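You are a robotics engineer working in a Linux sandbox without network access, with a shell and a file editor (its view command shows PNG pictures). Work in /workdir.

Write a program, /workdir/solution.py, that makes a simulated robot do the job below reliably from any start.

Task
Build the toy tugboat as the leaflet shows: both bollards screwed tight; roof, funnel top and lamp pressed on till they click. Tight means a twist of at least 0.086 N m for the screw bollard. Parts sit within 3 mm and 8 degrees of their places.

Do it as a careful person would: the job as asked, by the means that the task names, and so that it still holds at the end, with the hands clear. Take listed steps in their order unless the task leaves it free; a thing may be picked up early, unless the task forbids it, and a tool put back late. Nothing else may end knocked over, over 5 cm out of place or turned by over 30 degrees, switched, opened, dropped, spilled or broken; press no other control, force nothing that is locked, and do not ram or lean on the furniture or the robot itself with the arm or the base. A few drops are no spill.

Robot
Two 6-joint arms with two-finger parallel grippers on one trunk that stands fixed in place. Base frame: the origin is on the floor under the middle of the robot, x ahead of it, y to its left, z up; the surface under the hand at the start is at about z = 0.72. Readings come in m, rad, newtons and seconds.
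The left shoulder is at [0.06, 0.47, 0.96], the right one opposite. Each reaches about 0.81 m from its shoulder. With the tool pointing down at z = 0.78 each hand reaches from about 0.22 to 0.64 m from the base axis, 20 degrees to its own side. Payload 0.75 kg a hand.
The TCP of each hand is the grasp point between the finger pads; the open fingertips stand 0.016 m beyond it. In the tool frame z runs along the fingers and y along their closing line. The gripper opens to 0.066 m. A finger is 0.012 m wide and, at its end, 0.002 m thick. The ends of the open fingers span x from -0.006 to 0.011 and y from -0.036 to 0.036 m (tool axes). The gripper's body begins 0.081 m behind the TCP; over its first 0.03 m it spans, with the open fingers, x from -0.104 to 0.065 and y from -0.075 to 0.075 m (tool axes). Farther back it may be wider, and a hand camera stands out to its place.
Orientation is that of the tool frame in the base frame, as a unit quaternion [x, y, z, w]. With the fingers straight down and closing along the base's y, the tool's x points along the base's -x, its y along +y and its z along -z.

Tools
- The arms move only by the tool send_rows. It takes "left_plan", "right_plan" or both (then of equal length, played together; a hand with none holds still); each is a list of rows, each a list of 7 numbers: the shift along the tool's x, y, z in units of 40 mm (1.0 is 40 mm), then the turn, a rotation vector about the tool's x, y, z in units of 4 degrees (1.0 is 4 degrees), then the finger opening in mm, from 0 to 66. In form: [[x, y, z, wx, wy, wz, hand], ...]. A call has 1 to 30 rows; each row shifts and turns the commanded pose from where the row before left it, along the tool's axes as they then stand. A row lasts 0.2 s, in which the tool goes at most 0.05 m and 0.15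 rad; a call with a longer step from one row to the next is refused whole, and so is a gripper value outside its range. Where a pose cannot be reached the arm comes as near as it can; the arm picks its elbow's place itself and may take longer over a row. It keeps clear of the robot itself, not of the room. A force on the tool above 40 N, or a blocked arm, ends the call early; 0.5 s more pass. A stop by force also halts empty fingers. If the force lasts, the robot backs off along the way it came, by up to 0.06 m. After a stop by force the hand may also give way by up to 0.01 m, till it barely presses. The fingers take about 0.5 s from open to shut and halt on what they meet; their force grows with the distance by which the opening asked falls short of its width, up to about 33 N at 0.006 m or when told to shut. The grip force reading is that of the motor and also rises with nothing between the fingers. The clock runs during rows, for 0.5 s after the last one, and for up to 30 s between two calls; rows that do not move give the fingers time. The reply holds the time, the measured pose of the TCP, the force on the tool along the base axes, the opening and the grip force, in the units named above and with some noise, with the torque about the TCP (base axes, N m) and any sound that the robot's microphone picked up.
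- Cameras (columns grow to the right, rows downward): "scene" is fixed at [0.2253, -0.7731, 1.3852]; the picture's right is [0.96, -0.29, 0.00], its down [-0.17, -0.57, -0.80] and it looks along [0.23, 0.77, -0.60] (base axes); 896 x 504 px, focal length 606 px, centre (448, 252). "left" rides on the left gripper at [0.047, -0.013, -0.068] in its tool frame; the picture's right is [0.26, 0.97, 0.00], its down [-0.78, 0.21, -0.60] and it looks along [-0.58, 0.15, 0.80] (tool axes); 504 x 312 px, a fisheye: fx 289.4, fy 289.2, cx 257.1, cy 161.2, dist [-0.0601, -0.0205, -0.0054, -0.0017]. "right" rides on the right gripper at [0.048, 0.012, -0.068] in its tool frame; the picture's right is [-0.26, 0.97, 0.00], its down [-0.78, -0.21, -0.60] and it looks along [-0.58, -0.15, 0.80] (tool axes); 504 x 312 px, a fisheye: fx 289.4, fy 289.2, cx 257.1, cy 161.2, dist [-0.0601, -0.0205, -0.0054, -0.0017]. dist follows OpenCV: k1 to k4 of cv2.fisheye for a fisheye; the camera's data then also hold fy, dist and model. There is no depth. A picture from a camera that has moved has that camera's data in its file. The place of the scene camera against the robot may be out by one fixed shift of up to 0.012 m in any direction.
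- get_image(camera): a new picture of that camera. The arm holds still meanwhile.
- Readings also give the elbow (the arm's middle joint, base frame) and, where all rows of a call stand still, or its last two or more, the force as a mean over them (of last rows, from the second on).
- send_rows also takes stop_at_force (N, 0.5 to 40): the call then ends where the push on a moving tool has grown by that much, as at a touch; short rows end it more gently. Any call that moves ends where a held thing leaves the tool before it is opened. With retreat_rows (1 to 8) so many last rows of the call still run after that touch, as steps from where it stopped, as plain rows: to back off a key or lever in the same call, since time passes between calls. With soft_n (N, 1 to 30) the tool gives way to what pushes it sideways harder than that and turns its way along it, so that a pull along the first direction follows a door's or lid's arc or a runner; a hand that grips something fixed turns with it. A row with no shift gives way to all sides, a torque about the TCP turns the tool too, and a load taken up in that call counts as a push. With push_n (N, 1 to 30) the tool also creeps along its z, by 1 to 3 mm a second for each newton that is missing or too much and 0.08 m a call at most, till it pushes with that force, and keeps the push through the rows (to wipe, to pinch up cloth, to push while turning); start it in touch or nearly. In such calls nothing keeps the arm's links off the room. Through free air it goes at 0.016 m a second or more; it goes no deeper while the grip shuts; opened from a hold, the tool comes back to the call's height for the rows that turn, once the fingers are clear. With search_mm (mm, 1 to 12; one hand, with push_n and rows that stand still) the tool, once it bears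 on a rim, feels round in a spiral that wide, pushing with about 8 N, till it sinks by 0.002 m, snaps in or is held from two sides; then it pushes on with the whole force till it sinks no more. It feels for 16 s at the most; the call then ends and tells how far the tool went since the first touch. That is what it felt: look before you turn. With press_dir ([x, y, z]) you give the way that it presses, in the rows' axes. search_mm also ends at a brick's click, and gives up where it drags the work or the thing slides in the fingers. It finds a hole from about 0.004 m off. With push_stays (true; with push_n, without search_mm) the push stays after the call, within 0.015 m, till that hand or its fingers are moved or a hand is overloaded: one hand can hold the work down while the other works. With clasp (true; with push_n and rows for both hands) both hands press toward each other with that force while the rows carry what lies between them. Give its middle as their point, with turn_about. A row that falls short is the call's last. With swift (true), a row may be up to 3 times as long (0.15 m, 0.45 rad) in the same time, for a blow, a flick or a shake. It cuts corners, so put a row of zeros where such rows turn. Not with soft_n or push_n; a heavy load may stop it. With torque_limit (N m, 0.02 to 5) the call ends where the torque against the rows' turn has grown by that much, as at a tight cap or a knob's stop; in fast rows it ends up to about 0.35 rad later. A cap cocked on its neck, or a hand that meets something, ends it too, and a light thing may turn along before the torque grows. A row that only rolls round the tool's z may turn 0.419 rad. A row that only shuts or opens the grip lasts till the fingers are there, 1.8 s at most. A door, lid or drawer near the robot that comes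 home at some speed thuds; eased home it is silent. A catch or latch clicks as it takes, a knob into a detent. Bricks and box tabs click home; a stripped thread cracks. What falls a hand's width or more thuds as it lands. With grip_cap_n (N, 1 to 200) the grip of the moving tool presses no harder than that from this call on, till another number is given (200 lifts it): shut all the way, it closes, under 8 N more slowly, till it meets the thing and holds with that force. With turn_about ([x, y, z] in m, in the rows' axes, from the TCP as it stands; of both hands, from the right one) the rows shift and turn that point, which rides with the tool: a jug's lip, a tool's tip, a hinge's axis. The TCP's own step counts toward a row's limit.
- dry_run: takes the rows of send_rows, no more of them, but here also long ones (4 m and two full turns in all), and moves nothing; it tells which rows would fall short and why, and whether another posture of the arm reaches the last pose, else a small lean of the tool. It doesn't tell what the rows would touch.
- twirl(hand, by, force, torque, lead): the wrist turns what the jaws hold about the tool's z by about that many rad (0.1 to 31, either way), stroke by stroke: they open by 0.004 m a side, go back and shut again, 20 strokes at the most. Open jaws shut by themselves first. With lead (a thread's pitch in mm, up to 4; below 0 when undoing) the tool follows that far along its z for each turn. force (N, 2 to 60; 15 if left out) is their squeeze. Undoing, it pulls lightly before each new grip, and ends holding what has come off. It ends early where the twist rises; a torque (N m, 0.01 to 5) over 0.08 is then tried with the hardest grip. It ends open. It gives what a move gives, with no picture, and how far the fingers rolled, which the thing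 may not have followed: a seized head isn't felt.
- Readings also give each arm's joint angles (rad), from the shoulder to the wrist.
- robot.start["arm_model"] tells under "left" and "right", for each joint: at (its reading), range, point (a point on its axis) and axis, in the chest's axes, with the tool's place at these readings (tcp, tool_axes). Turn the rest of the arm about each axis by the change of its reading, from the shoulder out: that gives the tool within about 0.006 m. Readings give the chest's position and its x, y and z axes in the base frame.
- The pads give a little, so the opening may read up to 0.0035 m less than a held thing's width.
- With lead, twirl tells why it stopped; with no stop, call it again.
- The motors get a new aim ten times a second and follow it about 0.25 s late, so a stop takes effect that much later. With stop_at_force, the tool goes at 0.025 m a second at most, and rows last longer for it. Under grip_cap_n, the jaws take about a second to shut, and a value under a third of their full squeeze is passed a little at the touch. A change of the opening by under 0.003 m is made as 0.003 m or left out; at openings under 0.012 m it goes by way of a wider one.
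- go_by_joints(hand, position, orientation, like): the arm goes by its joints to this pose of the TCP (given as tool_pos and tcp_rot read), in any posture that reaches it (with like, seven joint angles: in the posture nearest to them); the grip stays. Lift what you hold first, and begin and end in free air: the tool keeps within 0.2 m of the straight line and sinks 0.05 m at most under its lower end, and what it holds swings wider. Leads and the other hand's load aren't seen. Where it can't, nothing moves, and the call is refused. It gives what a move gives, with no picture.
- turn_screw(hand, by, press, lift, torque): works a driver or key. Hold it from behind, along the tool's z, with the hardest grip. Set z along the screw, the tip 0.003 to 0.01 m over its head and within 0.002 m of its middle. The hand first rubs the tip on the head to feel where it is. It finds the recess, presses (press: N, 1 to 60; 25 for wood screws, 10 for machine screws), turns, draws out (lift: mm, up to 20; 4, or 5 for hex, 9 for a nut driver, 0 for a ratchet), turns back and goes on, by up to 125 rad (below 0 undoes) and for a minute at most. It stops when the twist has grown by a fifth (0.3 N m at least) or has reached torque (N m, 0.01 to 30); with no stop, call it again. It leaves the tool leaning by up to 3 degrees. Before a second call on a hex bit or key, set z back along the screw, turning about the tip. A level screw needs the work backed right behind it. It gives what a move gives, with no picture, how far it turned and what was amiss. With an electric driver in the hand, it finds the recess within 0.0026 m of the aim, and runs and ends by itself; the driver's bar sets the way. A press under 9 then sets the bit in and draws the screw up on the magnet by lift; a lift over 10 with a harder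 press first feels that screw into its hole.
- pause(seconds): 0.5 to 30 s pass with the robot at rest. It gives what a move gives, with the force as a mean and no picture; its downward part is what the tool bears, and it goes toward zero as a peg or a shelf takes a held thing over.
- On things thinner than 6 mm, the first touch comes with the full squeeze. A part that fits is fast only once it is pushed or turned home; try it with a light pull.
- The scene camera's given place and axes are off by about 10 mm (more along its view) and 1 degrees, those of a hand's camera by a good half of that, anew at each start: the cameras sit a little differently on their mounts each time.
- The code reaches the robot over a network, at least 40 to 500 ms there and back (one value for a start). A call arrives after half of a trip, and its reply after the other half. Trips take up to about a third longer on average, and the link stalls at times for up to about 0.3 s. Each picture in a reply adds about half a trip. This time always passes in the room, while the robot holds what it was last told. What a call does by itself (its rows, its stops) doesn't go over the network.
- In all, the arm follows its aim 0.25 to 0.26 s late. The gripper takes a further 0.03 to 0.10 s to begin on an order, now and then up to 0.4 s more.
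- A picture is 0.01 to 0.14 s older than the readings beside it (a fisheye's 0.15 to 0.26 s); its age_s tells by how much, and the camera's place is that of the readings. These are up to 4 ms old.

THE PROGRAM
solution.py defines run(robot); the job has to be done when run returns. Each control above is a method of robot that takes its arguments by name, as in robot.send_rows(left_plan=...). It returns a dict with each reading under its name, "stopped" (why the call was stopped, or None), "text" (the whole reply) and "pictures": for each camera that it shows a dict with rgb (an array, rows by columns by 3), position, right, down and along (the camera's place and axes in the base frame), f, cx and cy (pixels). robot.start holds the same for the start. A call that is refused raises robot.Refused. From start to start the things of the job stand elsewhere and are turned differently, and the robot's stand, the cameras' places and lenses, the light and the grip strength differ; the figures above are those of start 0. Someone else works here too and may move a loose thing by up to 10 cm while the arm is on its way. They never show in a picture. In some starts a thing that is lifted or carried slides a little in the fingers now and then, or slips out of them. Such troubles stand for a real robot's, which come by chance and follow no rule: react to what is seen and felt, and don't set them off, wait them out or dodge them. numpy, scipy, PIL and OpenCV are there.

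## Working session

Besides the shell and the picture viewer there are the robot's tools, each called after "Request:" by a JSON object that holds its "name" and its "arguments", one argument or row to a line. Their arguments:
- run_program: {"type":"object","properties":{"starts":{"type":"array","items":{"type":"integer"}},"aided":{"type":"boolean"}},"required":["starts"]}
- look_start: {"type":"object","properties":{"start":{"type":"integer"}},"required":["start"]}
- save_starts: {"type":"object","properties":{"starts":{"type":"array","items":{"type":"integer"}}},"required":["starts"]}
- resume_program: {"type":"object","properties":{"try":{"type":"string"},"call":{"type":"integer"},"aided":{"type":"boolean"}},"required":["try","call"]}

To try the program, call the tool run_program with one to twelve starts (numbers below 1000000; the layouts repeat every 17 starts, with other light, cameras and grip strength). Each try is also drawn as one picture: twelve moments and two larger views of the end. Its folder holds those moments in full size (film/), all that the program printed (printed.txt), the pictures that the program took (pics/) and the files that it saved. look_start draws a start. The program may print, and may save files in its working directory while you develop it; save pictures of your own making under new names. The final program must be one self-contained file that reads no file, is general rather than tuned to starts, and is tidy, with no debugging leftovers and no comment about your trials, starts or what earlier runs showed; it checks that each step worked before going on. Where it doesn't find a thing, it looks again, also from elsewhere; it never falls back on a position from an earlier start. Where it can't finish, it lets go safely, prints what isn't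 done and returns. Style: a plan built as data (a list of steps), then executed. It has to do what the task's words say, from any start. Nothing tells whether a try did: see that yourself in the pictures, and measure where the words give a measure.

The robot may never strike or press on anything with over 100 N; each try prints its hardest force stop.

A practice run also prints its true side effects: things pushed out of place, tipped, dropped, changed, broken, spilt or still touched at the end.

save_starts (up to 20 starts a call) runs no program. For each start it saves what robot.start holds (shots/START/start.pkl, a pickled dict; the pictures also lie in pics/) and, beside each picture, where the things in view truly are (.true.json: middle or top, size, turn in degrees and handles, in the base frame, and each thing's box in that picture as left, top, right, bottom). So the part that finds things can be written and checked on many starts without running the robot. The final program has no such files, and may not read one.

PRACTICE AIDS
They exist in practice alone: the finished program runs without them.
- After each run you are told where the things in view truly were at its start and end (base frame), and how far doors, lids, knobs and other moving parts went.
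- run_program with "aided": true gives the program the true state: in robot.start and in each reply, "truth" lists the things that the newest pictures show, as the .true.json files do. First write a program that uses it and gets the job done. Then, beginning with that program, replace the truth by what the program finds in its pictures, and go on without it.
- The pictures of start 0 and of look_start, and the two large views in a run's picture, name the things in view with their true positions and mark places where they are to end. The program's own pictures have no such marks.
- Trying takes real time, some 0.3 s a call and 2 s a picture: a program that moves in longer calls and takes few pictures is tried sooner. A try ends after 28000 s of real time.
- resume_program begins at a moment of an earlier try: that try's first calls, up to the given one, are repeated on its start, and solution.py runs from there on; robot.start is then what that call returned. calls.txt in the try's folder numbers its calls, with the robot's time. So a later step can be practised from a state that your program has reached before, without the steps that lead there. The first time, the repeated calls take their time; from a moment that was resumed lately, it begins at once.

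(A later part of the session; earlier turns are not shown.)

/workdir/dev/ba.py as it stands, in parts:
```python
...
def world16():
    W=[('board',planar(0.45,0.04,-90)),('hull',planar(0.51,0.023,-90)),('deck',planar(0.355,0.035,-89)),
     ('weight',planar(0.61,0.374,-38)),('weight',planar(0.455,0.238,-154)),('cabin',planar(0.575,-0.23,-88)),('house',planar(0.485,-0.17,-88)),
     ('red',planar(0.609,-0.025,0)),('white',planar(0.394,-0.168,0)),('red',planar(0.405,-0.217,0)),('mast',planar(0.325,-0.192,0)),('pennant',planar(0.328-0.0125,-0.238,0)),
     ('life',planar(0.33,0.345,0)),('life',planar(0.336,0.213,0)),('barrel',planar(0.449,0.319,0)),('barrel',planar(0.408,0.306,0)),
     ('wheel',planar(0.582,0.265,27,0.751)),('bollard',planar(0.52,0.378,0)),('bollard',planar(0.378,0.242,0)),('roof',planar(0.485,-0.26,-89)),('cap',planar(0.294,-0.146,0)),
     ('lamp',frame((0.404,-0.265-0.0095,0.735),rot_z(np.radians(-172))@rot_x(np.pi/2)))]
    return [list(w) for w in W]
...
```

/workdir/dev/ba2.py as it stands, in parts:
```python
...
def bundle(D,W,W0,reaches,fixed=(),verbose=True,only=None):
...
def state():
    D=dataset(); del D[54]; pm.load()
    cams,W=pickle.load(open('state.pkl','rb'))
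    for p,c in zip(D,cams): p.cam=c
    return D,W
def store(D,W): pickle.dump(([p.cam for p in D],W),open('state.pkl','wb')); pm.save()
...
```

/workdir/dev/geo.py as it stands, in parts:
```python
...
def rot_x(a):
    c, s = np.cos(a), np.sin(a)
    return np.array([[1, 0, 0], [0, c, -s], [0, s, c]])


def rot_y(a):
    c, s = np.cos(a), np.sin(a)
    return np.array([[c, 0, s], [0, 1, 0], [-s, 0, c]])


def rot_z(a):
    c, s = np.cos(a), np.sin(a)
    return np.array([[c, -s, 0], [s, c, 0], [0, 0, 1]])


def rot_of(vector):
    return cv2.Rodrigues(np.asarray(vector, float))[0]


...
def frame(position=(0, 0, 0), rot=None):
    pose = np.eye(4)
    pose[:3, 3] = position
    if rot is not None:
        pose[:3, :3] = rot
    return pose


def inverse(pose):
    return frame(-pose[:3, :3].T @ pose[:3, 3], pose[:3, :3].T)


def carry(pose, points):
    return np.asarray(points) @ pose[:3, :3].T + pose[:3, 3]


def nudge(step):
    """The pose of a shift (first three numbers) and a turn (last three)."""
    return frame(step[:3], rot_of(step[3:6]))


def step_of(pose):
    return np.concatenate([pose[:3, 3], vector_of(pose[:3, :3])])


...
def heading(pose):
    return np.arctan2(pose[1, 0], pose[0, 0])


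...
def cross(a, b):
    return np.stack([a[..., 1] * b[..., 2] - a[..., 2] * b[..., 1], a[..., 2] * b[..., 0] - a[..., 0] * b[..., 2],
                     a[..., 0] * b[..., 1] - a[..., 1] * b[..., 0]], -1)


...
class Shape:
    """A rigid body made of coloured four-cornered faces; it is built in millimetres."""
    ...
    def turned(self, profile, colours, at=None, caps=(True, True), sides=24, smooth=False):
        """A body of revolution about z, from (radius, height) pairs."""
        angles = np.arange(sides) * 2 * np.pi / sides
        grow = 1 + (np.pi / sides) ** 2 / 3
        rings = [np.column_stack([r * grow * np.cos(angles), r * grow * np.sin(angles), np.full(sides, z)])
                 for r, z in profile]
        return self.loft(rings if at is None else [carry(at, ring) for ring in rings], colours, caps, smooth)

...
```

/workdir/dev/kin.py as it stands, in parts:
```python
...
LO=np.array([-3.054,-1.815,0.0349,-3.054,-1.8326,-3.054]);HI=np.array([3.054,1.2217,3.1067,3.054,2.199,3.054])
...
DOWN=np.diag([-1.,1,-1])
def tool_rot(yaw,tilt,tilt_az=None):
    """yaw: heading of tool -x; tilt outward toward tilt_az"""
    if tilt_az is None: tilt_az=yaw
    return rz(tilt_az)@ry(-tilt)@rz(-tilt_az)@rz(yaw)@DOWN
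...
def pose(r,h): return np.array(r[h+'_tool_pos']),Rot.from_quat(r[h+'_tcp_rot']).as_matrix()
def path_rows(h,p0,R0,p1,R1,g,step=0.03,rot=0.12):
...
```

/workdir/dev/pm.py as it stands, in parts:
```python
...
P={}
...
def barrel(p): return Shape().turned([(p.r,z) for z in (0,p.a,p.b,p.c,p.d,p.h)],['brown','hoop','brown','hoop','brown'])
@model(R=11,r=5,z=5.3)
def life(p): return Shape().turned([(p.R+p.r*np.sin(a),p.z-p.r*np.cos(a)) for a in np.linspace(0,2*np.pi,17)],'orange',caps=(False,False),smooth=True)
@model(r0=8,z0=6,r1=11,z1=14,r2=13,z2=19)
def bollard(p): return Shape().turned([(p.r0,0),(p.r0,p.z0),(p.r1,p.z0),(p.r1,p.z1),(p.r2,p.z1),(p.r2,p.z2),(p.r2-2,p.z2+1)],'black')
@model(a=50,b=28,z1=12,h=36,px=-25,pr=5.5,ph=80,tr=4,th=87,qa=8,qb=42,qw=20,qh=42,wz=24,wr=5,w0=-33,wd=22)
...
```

View /workdir/v/a.png

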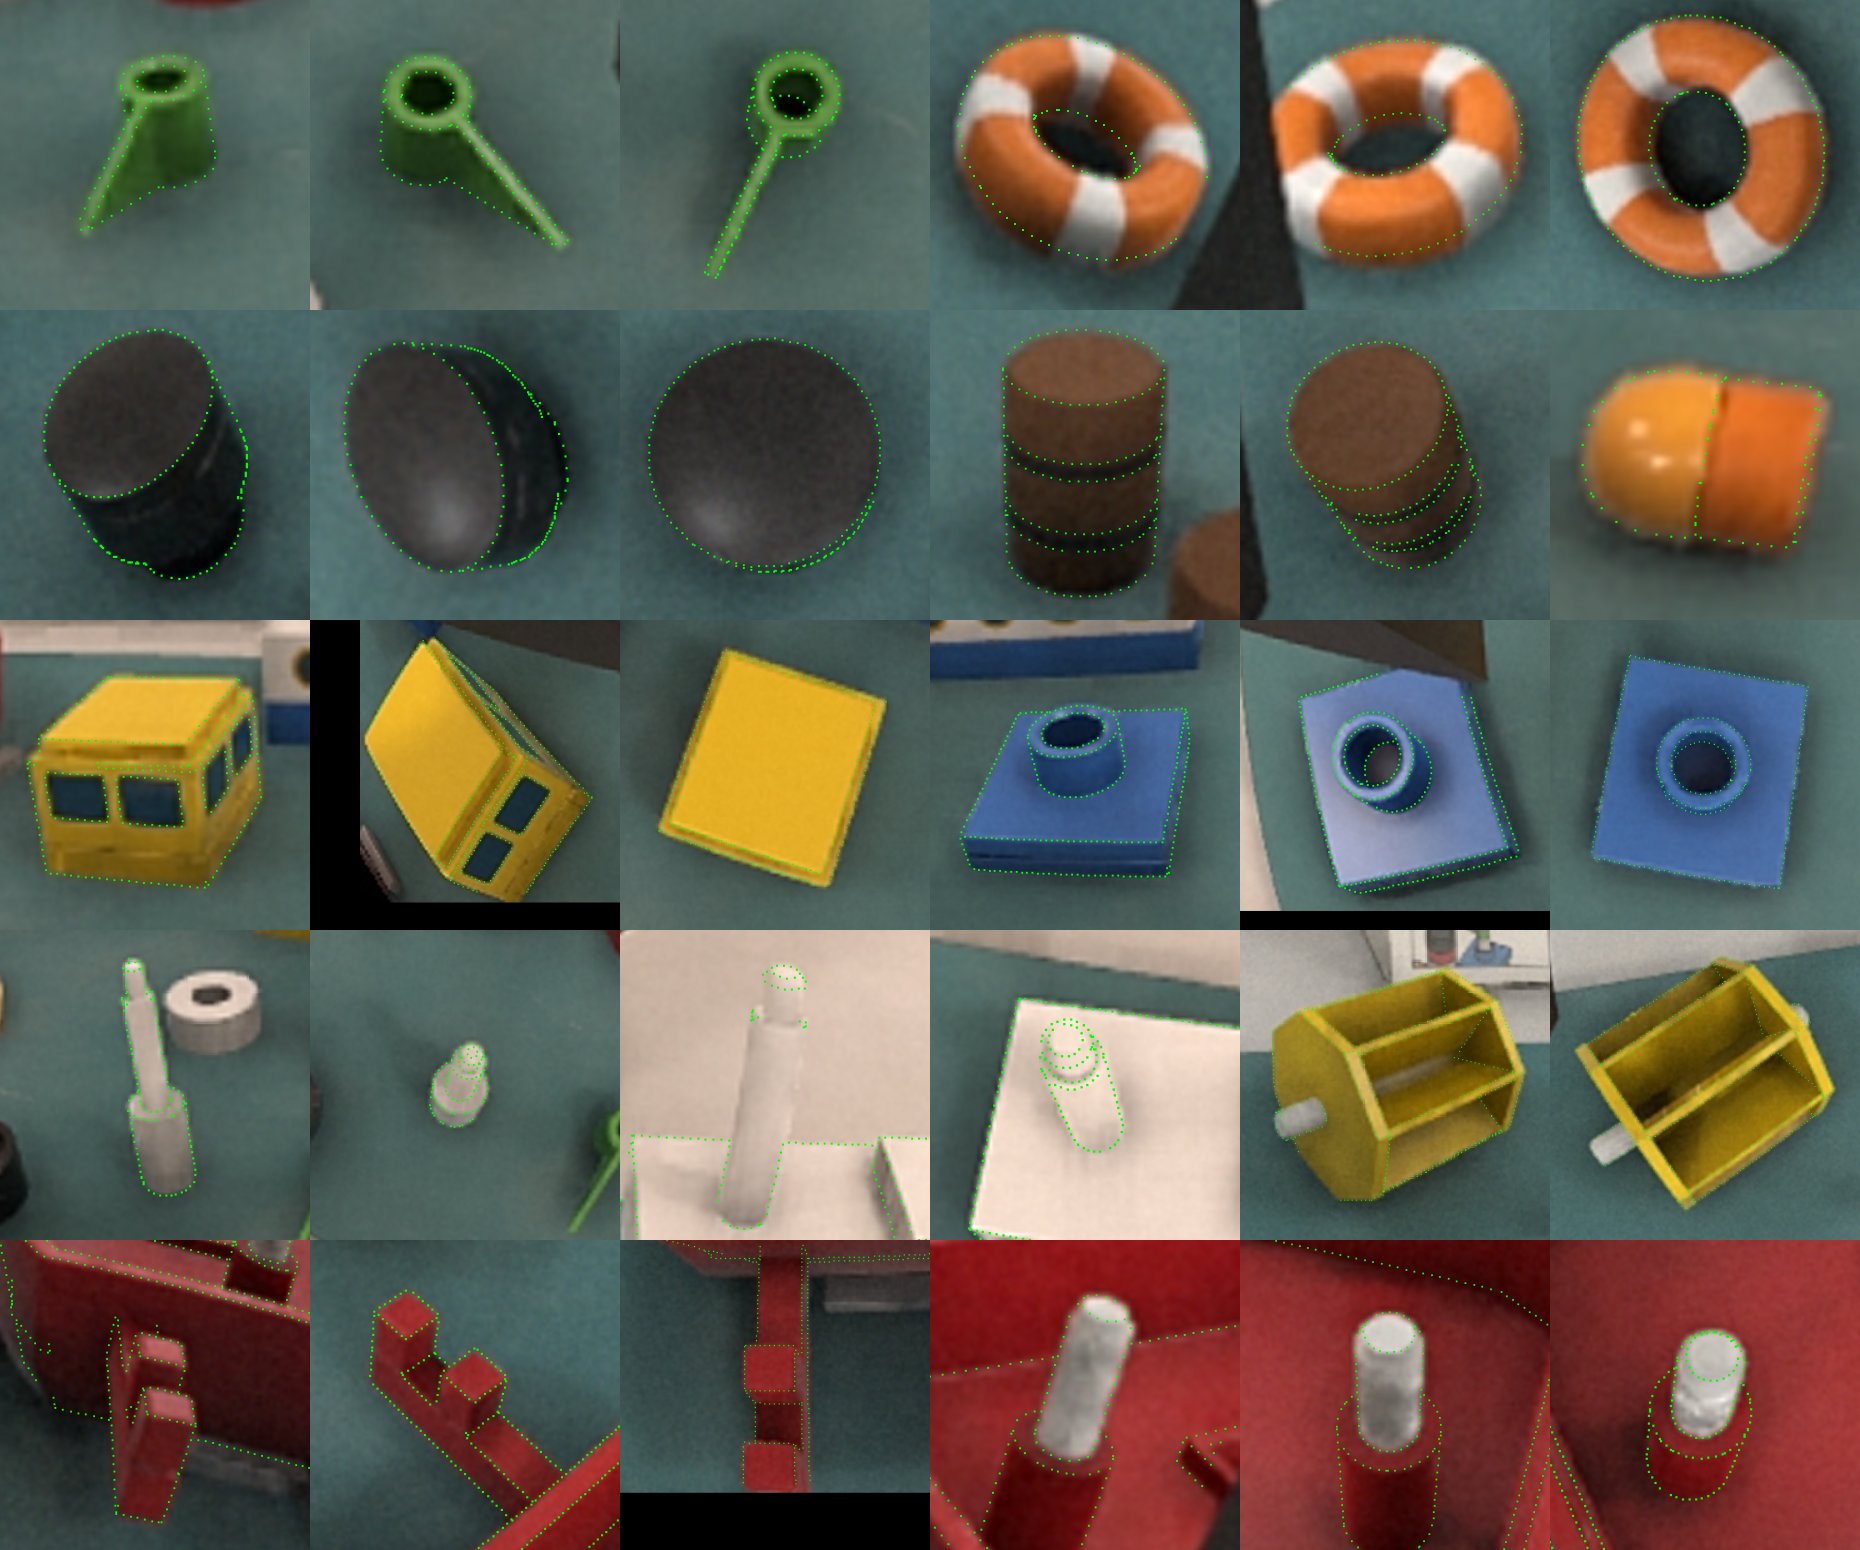

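```bash
cd /workdir/dev; python3 - <<'EOF'
import json
s=open('pm.py').read()
a=s.index("@model(R=11,r=5,z=5.3)"); b=s.index("@model(r0=8,z0=6")
s=s[:a]+'''@model(i=7.4,o=16,h=10.6,c=3)
def life(p):
    pr=[]
    for k,(x,z) in enumerate(((p.o-p.c,p.c),(p.o-p.c,p.h-p.c),(p.i+p.c,p.h-p.c),(p.i+p.c,p.c))):
        pr+=[(x+p.c*np.sin(a),z-p.c*np.cos(a)) for a in (k+np.array([0,0.5,1]))*np.pi/2]
    return Shape().turned(pr+pr[:1],'orange',caps=(False,False),smooth=True)
'''+s[b:]
s=s.replace("@model(r0=8,z0=6,r1=11,z1=14,r2=13,z2=19)","@model(r0=8,z0=6,r2=13,z2=19)").replace("(p.r1,p.z0),(p.r1,p.z1),(p.r2,p.z1),(p.r2,p.z2),(p.r2-2,p.z2+1)","(p.r2,p.z0),(p.r2,p.z2),(p.r2-4,p.z2+1.2),(2,20)")
open('pm.py','w').write(s)
EOF
cat > t4.py <<'EOF'
from ba2 import *
from scipy.optimize import least_squares
D,W=state(); bundle(D,W,world16(),(3,2,2),verbose=False); store(D,W); print(pm.P['life'],pm.P['bollard']); print([(n,T[:3,3].round(4),np.degrees(heading(T)).round(2)) for n,T in W[:3]], step_of(W[16][1]))
def chain(h,q):
    """joint axes and points + tool pose"""
    A=rot_z(q[0]); ax=[A[:,2]]; pt=[kin.SH[h]]*2
    A=A@rot_y(q[1]); ax.append(A[:,1]); e=kin.SH[h]+A@[0.06,0,0.3]; pt.append(e)
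    A=A@rot_y(q[2]-np.pi/2); ax.append(A[:,1]); w=e+A@[0.3,0,0]; pt+=[w]*3
    A=A@rot_x(q[3]); ax.append(A[:,0]); A=A@rot_y(q[4]); ax.append(A[:,1]); A=A@rot_x(q[5]); ax.append(A[:,0])
    R=A@kin.TOOL
    return np.array(ax),np.array(pt),frame(w+R[:,2]*0.1998,R)
for h in ('right','left'):
    DD=[p for p in D if p.hand==h and p.quality>0.55]
    M=np.mean([step_of(inverse(chain(h,p.q)[2])@p.given) for p in DD],0); print(h,len(DD),M.round(5)); M=nudge(M)
    def grav(q):
        ax,pt,T=chain(h,q)
        c=[(pt[1]+pt[2])/2,(pt[2]+pt[3])/2,carry(T,[0,0,-0.11])]; m=[0.8,0.7,0.9]
        tau=np.zeros(6)
        for j in range(6):
            for k in range(3):
                if j<=k+1 or k==2: tau[j]+=ax[j]@np.cross(c[k]-pt[j],[0,0,-9.81*m[k]])
        return tau
    for name in ('mount','off','off+sag','off+sag+sign','off+sag+base','all'):
        def model(x,p):
            T0=p.given@inverse(M); ax,pt,_=chain(h,p.q); dq=np.zeros(6); tau=grav(p.q)
            if name!='mount': dq=dq+x[6:12]
            if 'sag' in name or name=='all': dq=dq+x[12:18]*tau
            if 'sign' in name or name=='all': dq=dq+x[18:24]*np.tanh(tau/0.05)
            if name=='all': dq=dq+x[30:36]*p.q
            T=T0
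            for j in range(5,-1,-1): T=frame(pt[j])@frame(rot=rot_of(ax[j]*dq[j]))@frame(-pt[j])@T
            if 'base' in name or name=='all': T=frame(kin.SH[h])@nudge(x[24:30])@frame(-kin.SH[h])@T
            return T@M@nudge(x[:6])
        tip=inverse(M)
        def res(x): return np.array([step_of(inverse(p.cam@tip)@model(x,p)@tip) for p in DD])*([1000]*3+[200]*3)
        s=least_squares(lambda x:np.r_[res(x).ravel(),x*10],np.zeros(36),loss='soft_l1',x_scale=0.01)
        r=res(s.x)/([1]*3+[200/57.3]*3)
        print(name,'rms',r.std(0).round(2),'\n   mount',(s.x[:6]*([1000]*3+[57.3]*3)).round(2),'off',np.degrees(s.x[6:12]).round(2),'sag',np.degrees(s.x[12:18]).round(2),'sign',np.degrees(s.x[18:24]).round(2),'base',(s.x[24:30]*([1000]*3+[57.3]*3)).round(2),'gain',(s.x[30:]*100).round(2))
EOF
python3 t4.py
```

```text
{'i': 8.011317835655026, 'o': 16.027701609444048, 'h': 11.504651495987215, 'c': 3.2449104225011287} {'r0': 8.532751802027992, 'z0': 7.450148287020129, 'r2': 12.571455742162685, 'z2': 17.827776360942863}
[('board', array([0.4497, 0.0398, 0.728 ]), np.float64(-90.01)), ('hull', array([0.5091, 0.0221, 0.728 ]), np.float64(-89.62)), ('deck', array([0.355, 0.035, 0.728]), np.float64(-89.01))] [ 0.58204993  0.2650773   0.75073322 -0.00087285  0.00376621  0.4681312 ]
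right 54 [ 0.0475   0.0127  -0.06749 -0.44904 -0.58338  1.75911]
mount rms [1.31 2.94 0.84 0.99 1.04 0.6 ] 
   mount [-3.27  1.71 -8.04 -0.41 -1.06  1.12] off [0. 0. 0. 0. 0. 0.] sag [0. 0. 0. 0. 0. 0.] sign [0. 0. 0. 0. 0. 0.] base [0. 0. 0. 0. 0. 0.] gain [0. 0. 0. 0. 0. 0.]
off rms [0.62 0.67 0.7  0.1  0.13 0.11] 
   mount [-4.04  2.46 -8.4  -0.72 -0.16 -0.09] off [-0.77  0.09  0.07  1.69  0.31 -0.12] sag [0. 0. 0. 0. 0. 0.] sign [0. 0. 0. 0. 0. 0.] base [0. 0. 0. 0. 0. 0.] gain [0. 0. 0. 0. 0. 0.]
off+sag rms [0.62 0.66 0.63 0.1  0.13 0.1 ] 
   mount [-4.19  2.36 -8.24 -0.71 -0.07 -0.22] off [-0.77 -0.12  0.17  1.73  0.31  0.04] sag [-0.    0.02 -0.02 -2.2  -0.07  0.  ] sign [0. 0. 0. 0. 0. 0.] base [0. 0. 0. 0. 0. 0.] gain [0. 0. 0. 0. 0. 0.]
off+sag+sign rms [0.62 0.65 0.63 0.1  0.13 0.1 ] 
   mount [-4.17  2.38 -8.25 -0.72 -0.09 -0.2 ] off [-0.77 -0.05  0.09  1.76  0.31  0.02] sag [ 0.    0.02 -0.03  0.42  0.08 -0.  ] sign [ 0.   -0.05  0.09 -0.22 -0.04  0.  ] base [0. 0. 0. 0. 0. 0.] gain [0. 0. 0. 0. 0. 0.]
off+sag+base rms [0.26 0.24 0.26 0.09 0.09 0.06] 
   mount [-3.73  2.54 -8.41 -0.7  -0.21  0.04] off [-0.27  0.68 -0.16  2.05  0.16 -0.17] sag [ 0.   -0.01  0.04 -1.16 -0.27  0.  ] sign [ 0.  0.  0.  0. -0.  0.] base [ 0.91 -2.14  0.92 -0.01 -0.52 -0.27] gain [0. 0. 0. 0. 0. 0.]
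all rms [0.25 0.23 0.26 0.09 0.09 0.06] 
   mount [-3.69  2.61 -8.52 -0.71 -0.24  0.07] off [-0.25  0.34 -0.01  2.07  0.14 -0.2 ] sag [-0.   -0.01  0.   -0.15 -0.12 -0.  ] sign [ 0.    0.34 -0.01 -0.09 -0.02 -0.  ] base [ 0.85 -2.25  0.86 -0.06 -0.47 -0.25] gain [-0.12  0.01 -0.05  0.1   0.05  0.04]
left 50 [ 0.04763 -0.01257 -0.06771 -0.54501 -0.4185   1.26277]
mount rms [1.45 1.7  0.26 0.15 0.19 0.08] 
   mount [ 6.12 -1.26 10.42 -0.51 -0.32  1.63] off [0. 0. 0. 0. 0. 0.] sag [0. 0. 0. 0. 0. 0.] sign [0. 0. 0. 0. 0. 0.] base [0. 0. 0. 0. 0. 0.] gain [0. 0. 0. 0. 0. 0.]
off rms [0.58 0.61 0.28 0.13 0.14 0.07] 
   mount [ 6.96 -1.75 10.28 -0.47 -0.18  1.4 ] off [-0.28  0.06 -0.17  0.12  0.01 -0.06] sag [0. 0. 0. 0. 0. 0.] sign [0. 0. 0. 0. 0. 0.] base [0. 0. 0. 0. 0. 0.] gain [0. 0. 0. 0. 0. 0.]
off+sag rms [0.57 0.6  0.24 0.12 0.13 0.07] 
   mount [ 6.99 -1.9  10.51 -0.46 -0.19  1.42] off [-0.28 -0.12 -0.21  0.11  0.01 -0.08] sag [ 0.    0.02  0.03 -0.04 -0.14  0.  ] sign [0. 0. 0. 0. 0. 0.] base [0. 0. 0. 0. 0. 0.] gain [0. 0. 0. 0. 0. 0.]
off+sag+sign rms [0.57 0.6  0.24 0.12 0.13 0.07] 
   mount [ 6.99 -1.91 10.51 -0.46 -0.19  1.42] off [-0.28 -0.06 -0.11  0.11  0.01 -0.08] sag [ 0.    0.02  0.03 -0.   -0.17 -0.  ] sign [-0.   -0.06 -0.11 -0.01  0.01  0.  ] base [0. 0. 0. 0. 0. 0.] gain [0. 0. 0. 0. 0. 0.]
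off+sag+base rms [0.32 0.28 0.21 0.12 0.14 0.06] 
   mount [ 6.96 -0.96  9.32 -0.46 -0.06  1.24] off [-0.02 -0.06 -0.36  0.15  0.18  0.36] sag [ 0.    0.03 -0.06 -0.04 -0.25  0.  ] sign [-0.  0.  0. -0.  0. -0.] base [-2.37 -0.88 -1.38  0.04  0.11 -0.02] gain [0. 0. 0. 0. 0. 0.]
all rms [0.23 0.19 0.2  0.1  0.12 0.07] 
   mount [ 6.89 -1.42  9.97 -0.45  0.01  1.15] off [ 0.07  0.15 -0.39  0.16 -0.08  0.46] sag [ 0.   -0.03  0.06 -0.01 -0.08 -0.  ] sign [-0.    0.15 -0.39 -0.12  0.02 -0.  ] base [-1.93 -1.24 -0.5  -0.12 -0.11  0.07] gain [ 0.52  0.55  0.26 -0.28  0.3   0.04]
```

```bash
cd /workdir; cat > dev/ex.py <<'EOF'
from kin import *
import pickle
LO[2]=0.27
class Ex:
    def __init__(s,robot):
        s.r=robot; s.last=robot.start; s.cmd={h:pose(s.last,h) for h in('left','right')}; s.LOG=[]; s.g={'left':66,'right':66}
    def send(s,h,rows,tag='go',**kw):
        s.last=s.r.send_rows(**{h+'_plan':rows},**kw)
        odd={k:v for k,v in s.last.items() if not k.startswith(('left_','right_','chest','right joints','left joints','truth','pic','text','clock')) and v}
        if odd: print('  !',tag,odd)
        s.LOG.append((tag,h,*s.cmd[h],s.last))
    def go(s,h,p,R=None,g=None,tag='go',hold=0,step=0.03,**kw):
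        if R is None: R=s.cmd[h][1]
        if g is not None: s.g[h]=g
        p=np.array(p,float); rows=path_rows(h,*s.cmd[h],p,R,s.g[h],step)+[[0,0,0,0,0,0,s.g[h]]]*hold
        s.cmd[h]=(p,R)
        for k in range(0,len(rows),30): s.send(h,rows[k:k+30],tag,**kw)
    def by(s,h,d,**kw): s.go(h,s.cmd[h][0]+np.array(d)/1000,**kw)
    def pic(s,h,tag):
        r=s.r.get_image(camera=h); s.LOG.append(('pic',h,tag,s.last,r))
    def say(s,h,tag=''):
        p,R=pose(s.last,h); c=s.cmd[h]
        print(tag,'t',s.last['clock'],'p',(p*1000).round(1),'e',((p-c[0])*1000).round(1),'F',s.last[h+'_force'],'o',s.last[h+'_opening'],s.last[h+'_grip_force'])
    def dump(s): pickle.dump(s.LOG,open('log.pkl','wb'))
EOF
cat > solution.py <<'EOF'
import sys; sys.path.insert(0,'/workdir/dev')
from ex import *
def run(robot):
    e=Ex(robot); rad=np.radians
    e.go('right',[0.42,-0.45,0.86],tool_rot(0,0)); e.go('left',[0.36,0.55,0.95],tool_rot(rad(60),0))
    for h in ('right','left'):
        for g in (66,55,45,35,25,15,8,0,66):
            e.by(h,[0,0,0],g=g,hold=2); e.pic(h,'finger')
    az=rad(52)
    e.go('right',[0.33,-0.13,0.93],tool_rot(az,rad(45)))
    for yaw,g in ((-52,66),(-7,66),(38,66),(83,66),(-97,66),(-142,66),(-187,66),(-142,0),(-52,0)):
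        e.go('left',[0.39,-0.0,0.92],tool_rot(rad(yaw),0),g=g,hold=2); e.pic('right','other'); e.pic('scene','other')
    e.go('left',[0.3,0.4,1.0],DOWN,g=66)
    e.go('right',[0.51,-0.02,0.87],tool_rot(rad(45),rad(20)),hold=2)
    for ax in range(3):
        for d in [0.5]*8+[-0.5]*14+[1]*8:
            v=np.zeros(3); v[ax]=d; e.by('right',v,tag='step')
    e.go('right',[0.45,-0.40,0.87],tool_rot(rad(10),0),g=0)
    e.go('right',[0.45,-0.40,0.77],hold=2); e.say('right','above')
    e.go('right',[0.45,-0.40,0.73],step=0.004,stop_at_force=4); e.say('right','touch')
    e.cmd['right']=pose(e.last,'right')
    for k in range(2): e.by('right',[0,0,0],hold=2); e.say('right','still')
    for k in range(10): e.by('right',[0,0,-2],hold=2); e.say('right','press'); e.pic('right','press')
    for k in range(6): e.by('right',[0,0,5],hold=2); e.say('right','lift')
    e.dump()
EOF
```

```text
(no output)
```

Request:
{"name": "run_program", "arguments": {
  "starts": [16]
}}

```text
start 16: the program ran to its end; ended at 246 s after 190 calls; force stops 1, the hardest at 41 N; side effects: none; picture: runs/005_start16/film.png
truly, at the start (base frame, m): ballast weight middle [0.61, 0.374, 0.738], turned -38.0 degrees; ballast weight middle [0.455, 0.238, 0.738], turned -154.0 degrees; toy tug deck middle [0.355, 0.035, 0.737], turned -89.0 degrees; toy tug cabin middle [0.575, -0.23, 0.771], turned -88.0 degrees; wheelhouse middle [0.485, -0.17, 0.746], turned -88.0 degrees; red funnel ring middle [0.609, -0.025, 0.735], turned 11.0 degrees; white funnel ring middle [0.394, -0.168, 0.735], turned 168.0 degrees; red funnel ring middle [0.405, -0.217, 0.735], turned -95.0 degrees; toy mast middle [0.325, -0.192, 0.761], turned -83.0 degrees; pennant middle [0.328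, -0.238, 0.737], turned 0.0 degrees; life ring middle [0.33, 0.345, 0.733], turned -91.0 degrees; toy barrel middle [0.449, 0.319, 0.742], turned -101.0 degrees; life ring middle [0.33, 0.277, 0.733], turned -83.0 degrees; toy barrel middle [0.408, 0.306, 0.742], turned -166.0 degrees; paddle wheel middle [0.582, 0.265, 0.751], turned 27.0 degrees; screw bollard middle [0.52, 0.378, 0.738], turned -60.0 degrees
truly, at the end (base frame, m): ballast weight middle [0.61, 0.374, 0.738], turned -38.0 degrees; ballast weight middle [0.455, 0.238, 0.738], turned -154.0 degrees; toy tug cabin middle [0.575, -0.23, 0.771], turned -88.0 degrees; wheelhouse middle [0.485, -0.17, 0.746], turned -88.0 degrees; red funnel ring middle [0.609, -0.025, 0.735], turned 11.0 degrees; white funnel ring middle [0.394, -0.168, 0.735], turned 168.0 degrees; red funnel ring middle [0.405, -0.217, 0.735], turned -95.0 degrees; toy mast middle [0.325, -0.192, 0.761], turned -83.0 degrees; pennant middle [0.328, -0.238, 0.737], turned 0.0 degrees; life ring middle [0.33, 0.345, 0.733], turned -91.0 degrees; toy barrel middle [0.449, 0.319, 0.742], turned -101.0 degrees; toy barrel middle [0.408, 0.306, 0.742], turned -166.0 degrees; paddle wheel middle [0.582, 0.265, 0.751], turned 27.0 degrees; screw bollard middle [0.52, 0.378, 0.738], turned -60.0 degrees; screw bollard middle [0.378, 0.242, 0.738], turned 154.0 degrees; wheelhouse roof middle [0.485, -0.26, 0.739], turned -89.0 degrees
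d in row 11 (right hand)': "the force on the tool changed by as much as was asked; the commanded pose now lies on the row's line, as far along as the tool got"}
touch t 214.5 p [ 450.  -395.1  735.6] e [0.  4.9 5.6] F [-0.4, -0.2, 3.6] o 0.0 22.1
still t 216.0 p [ 450.  -395.1  735.6] e [0. 0. 0.] F [-0.5, 0.8, 1.0] o 0.0 21.8
still t 217.5 p [ 450.  -395.1  735.6] e [0. 0. 0.] F [0.1, -0.2, 1.0] o 0.0 22.2
press t 218.9 p [ 450.5 -395.   735.6] e [0.5 0.1 2. ] F [-1.4, 0.5, 4.2] o 0.0 22.0
press t 220.9 p [ 450.5 -395.   735.5] e [0.5 0.1 3.9] F [-2.8, -0.7, 6.3] o 0.0 21.6
press t 222.9 p [ 450.6 -395.1  735.7] e [0.6 0.  6.1] F [-3.1, -2.2, 11.9] o 0.0 22.0
press t 225.0 p [ 450.6 -395.1  735.6] e [0.6 0.  8. ] F [-5.3, -2.0, 17.3] o 0.0 21.4
press t 227.0 p [ 450.7 -395.1  735.5] e [0.7 0.  9.9] F [-7.1, -3.4, 19.2] o 0.0 21.4
press t 229.0 p [ 450.7 -395.2  735.5] e [ 0.7 -0.1 11.9] F [-8.6, -2.6, 24.2] o 0.0 22.1
press t 231.0 p [ 450.8 -395.2  735.4] e [ 0.8 -0.1 13.8] F [-11.7, -3.1, 27.1] o 0.0 21.5
press t 233.0 p [ 450.8 -395.2  735.4] e [ 0.8 -0.1 15.8] F [-12.0, -3.7, 31.8] o 0.0 22.0
press t 235.1 p [ 450.9 -395.3  735.3] e [ 0.9 -0.2 17.7] F [-14.4, -2.9, 35.7] o 0.0 21.9
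  ! go {'stopped': 'stopped in row 1 (right hand): the force on the tool passed its limit at 41 N (the readings are from after the stop); the commanded pose is now the measured one', 'stops so far': '1, the hardest at 41 N', 'stopped in row 1 (right hand)': 'the force on the tool passed its limit at 41 N (the readings are from after the stop); the commanded pose is now the measured one'}
press t 236.6 p [ 450.4 -393.8  735.9] e [ 0.4  1.3 20.3] F [-0.5, 0.0, 0.9] o 0.0 0.1
  ! go {'stops so far': '1, the hardest at 41 N'}
lift t 238.6 p [ 448.9 -394.3  735.8] e [-1.1  0.8 15.2] F [0.5, 0.0, -2.4] o 0.0 0.0
  ! go {'stops so far': '1, the hardest at 41 N'}
lift t 240.1 p [ 448.7 -394.2  739.9] e [-1.3  0.9 14.3] F [2.3, 0.5, -2.3] o 0.0 0.0
  ! go {'stops so far': '1, the hardest at 41 N'}
lift t 241.6 p [ 449.1 -394.4  745.5] e [-0.9  0.7 14.9] F [1.3, 1.6, -1.8] o 0.0 0.1
  ! go {'stops so far': '1, the hardest at 41 N'}
lift t 243.0 p [ 449.3 -394.4  749.8] e [-0.7  0.7 14.2] F [2.9, 0.3, -2.1] o 0.0 0.1
  ! go {'stops so far': '1, the hardest at 41 N'}
lift t 244.5 p [ 448.7 -394.4  755.5] e [-1.3  0.7 14.9] F [2.0, 0.3, -0.9] o 0.0 0.0
  ! go {'stops so far': '1, the hardest at 41 N'}
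lift t 246.0 p [ 448.7 -394.6  760.5] e [-1.3  0.5 14.9] F [2.4, 0.3, -0.2] o 0.0 0.1
```

```bash
cd /workdir; ls; ls dev runs; wc -l dev/*.py; cat dev/kin.py dev/ex.py
```

```text
dev
mont.py
pics
runs
shots
solution.py
start0
v
dev:
__pycache__
ba.py
ba2.py
cams0.pkl
draw.py
ex.py
geo.py
kin.py
load.py
params.json
pm.py
state.pkl
t1.py
t2.py
t3.py
t4.py
vis.py
zoom.py

runs:
002_start0
003_start16
004_start16
005_start16
   43 dev/ba.py
   71 dev/ba2.py
   33 dev/draw.py
   24 dev/ex.py
  219 dev/geo.py
   55 dev/kin.py
    4 dev/load.py
  105 dev/pm.py
   19 dev/t1.py
   22 dev/t2.py
   35 dev/t3.py
   38 dev/t4.py
  150 dev/vis.py
   20 dev/zoom.py
  838 total
import numpy as np
from scipy.spatial.transform import Rotation as Rot
def rx(a): c,s=np.cos(a),np.sin(a); return np.array([[1,0,0],[0,c,-s],[0,s,c]])
def ry(a): c,s=np.cos(a),np.sin(a); return np.array([[c,0,s],[0,1,0],[-s,0,c]])
def rz(a): c,s=np.cos(a),np.sin(a); return np.array([[c,-s,0],[s,c,0],[0,0,1]])
TOOL=np.array([[0,0,1.],[0,1,0],[-1,0,0]])
SH={'left':np.array([0.06,0.47,0.96]),'right':np.array([0.06,-0.47,0.96])}
SG={'left':-1,'right':1}
L1=np.hypot(0.06,0.3);A1=np.arctan2(0.06,0.3);L2=0.3;L3=0.1998
LO=np.array([-3.054,-1.815,0.0349,-3.054,-1.8326,-3.054]);HI=np.array([3.054,1.2217,3.1067,3.054,2.199,3.054])
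def from_reading(h,q):
    s=SG[h]; return np.array([s*q[0],q[1],q[3],s*q[4],q[5],s*q[6]])
def fk(h,q):
    A=rz(q[0])@ry(q[1]); e=SH[h]+A@[0.06,0,0.3]
    B=A@ry(q[2]-np.pi/2); w=e+B@[L2,0,0]
    R=B@rx(q[3])@ry(q[4])@rx(q[5])@TOOL
    return w+R[:,2]*L3,R
def ik(h,p,R):
    w=p-R[:,2]*L3-SH[h]
    az=np.arctan2(w[1],w[0]); r=np.hypot(w[0],w[1]); d=np.hypot(r,w[2])
    c=(L1**2+d*d-L2**2)/(2*L1*d)
    if abs(c)>1: return None
    a=np.arctan2(r,w[2])-np.arccos(c); q2=a-A1
    q3=np.arctan2(r-L1*np.sin(a),w[2]-L1*np.cos(a))-q2
    M=(rz(az)@ry(q2+q3-np.pi/2)).T@R@TOOL.T
    q5=np.arccos(np.clip(M[0,0],-1,1)); q4=np.arctan2(M[1,0],-M[2,0]); q6=np.arctan2(M[0,1],M[0,2])
    return np.array([az,q2,q3,q4,q5,q6])
def ok(h,p,R,m=0.02):
    q=ik(h,p,R); return q is not None and np.all(q>LO+m) and np.all(q<HI-m)
DOWN=np.diag([-1.,1,-1])
def tool_rot(yaw,tilt,tilt_az=None):
    """yaw: heading of tool -x; tilt outward toward tilt_az"""
    if tilt_az is None: tilt_az=yaw
    return rz(tilt_az)@ry(-tilt)@rz(-tilt_az)@rz(yaw)@DOWN
def rows_to(p0,R0,p1,R1,g,step=0.03,rot=0.12):
    rv=Rot.from_matrix(R0.T@R1).as_rotvec()
    n=int(max(1,np.ceil(np.linalg.norm(p1-p0)/step),np.ceil(np.linalg.norm(rv)/rot)))
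    rows=[];R=R0
    for i in range(n):
        rows.append(list(R.T@(p1-p0)/n/0.04)+list(np.degrees(rv/n)/4)+[g])
        R=R@Rot.from_rotvec(rv/n).as_matrix()
    return [[float(x) for x in r] for r in rows]
def pose(r,h): return np.array(r[h+'_tool_pos']),Rot.from_quat(r[h+'_tcp_rot']).as_matrix()
def path_rows(h,p0,R0,p1,R1,g,step=0.03,rot=0.12):
    q0,q1=ik(h,p0,R0),ik(h,p1,R1)
    n=int(max(1,np.ceil(np.linalg.norm(p1-p0)/step),np.ceil(np.abs(q1-q0).sum()/rot/1.3)))
    while True:
        P=[(p0,R0)]
        for i in range(1,n+1):
            t=i/n; pj,R=fk(h,q0+(q1-q0)*t); p=p0+(p1-p0)*t
            P.append((p,R) if ok(h,p,R,0) else (pj,R))
        rows=[[float(x) for x in list(Ra.T@(pb-pa)/0.04)+list(np.degrees(Rot.from_matrix(Ra.T@Rb).as_rotvec())/4)+[g]] for (pa,Ra),(pb,Rb) in zip(P,P[1:])]
        a=np.array(rows)
        if np.linalg.norm(a[:,:3],axis=1).max()<1.2 and np.linalg.norm(a[:,3:6],axis=1).max()<2.1: return rows
        n+=2
from kin import *
import pickle
LO[2]=0.27
class Ex:
    def __init__(s,robot):
        s.r=robot; s.last=robot.start; s.cmd={h:pose(s.last,h) for h in('left','right')}; s.LOG=[]; s.g={'left':66,'right':66}
    def send(s,h,rows,tag='go',**kw):
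        s.last=s.r.send_rows(**{h+'_plan':rows},**kw)
        odd={k:v for k,v in s.last.items() if not k.startswith(('left_','right_','chest','right joints','left joints','truth','pic','text','clock')) and v}
        if odd: print('  !',tag,odd)
        s.LOG.append((tag,h,*s.cmd[h],s.last))
    def go(s,h,p,R=None,g=None,tag='go',hold=0,step=0.03,**kw):
        if R is None: R=s.cmd[h][1]
        if g is not None: s.g[h]=g
        p=np.array(p,float); rows=path_rows(h,*s.cmd[h],p,R,s.g[h],step)+[[0,0,0,0,0,0,s.g[h]]]*hold
        s.cmd[h]=(p,R)
        for k in range(0,len(rows),30): s.send(h,rows[k:k+30],tag,**kw)
    def by(s,h,d,**kw): s.go(h,s.cmd[h][0]+np.array(d)/1000,**kw)
    def pic(s,h,tag):
        r=s.r.get_image(camera=h); s.LOG.append(('pic',h,tag,s.last,r))
    def say(s,h,tag=''):
        p,R=pose(s.last,h); c=s.cmd[h]
        print(tag,'t',s.last['clock'],'p',(p*1000).round(1),'e',((p-c[0])*1000).round(1),'F',s.last[h+'_force'],'o',s.last[h+'_opening'],s.last[h+'_grip_force'])
    def dump(s): pickle.dump(s.LOG,open('log.pkl','wb'))
```

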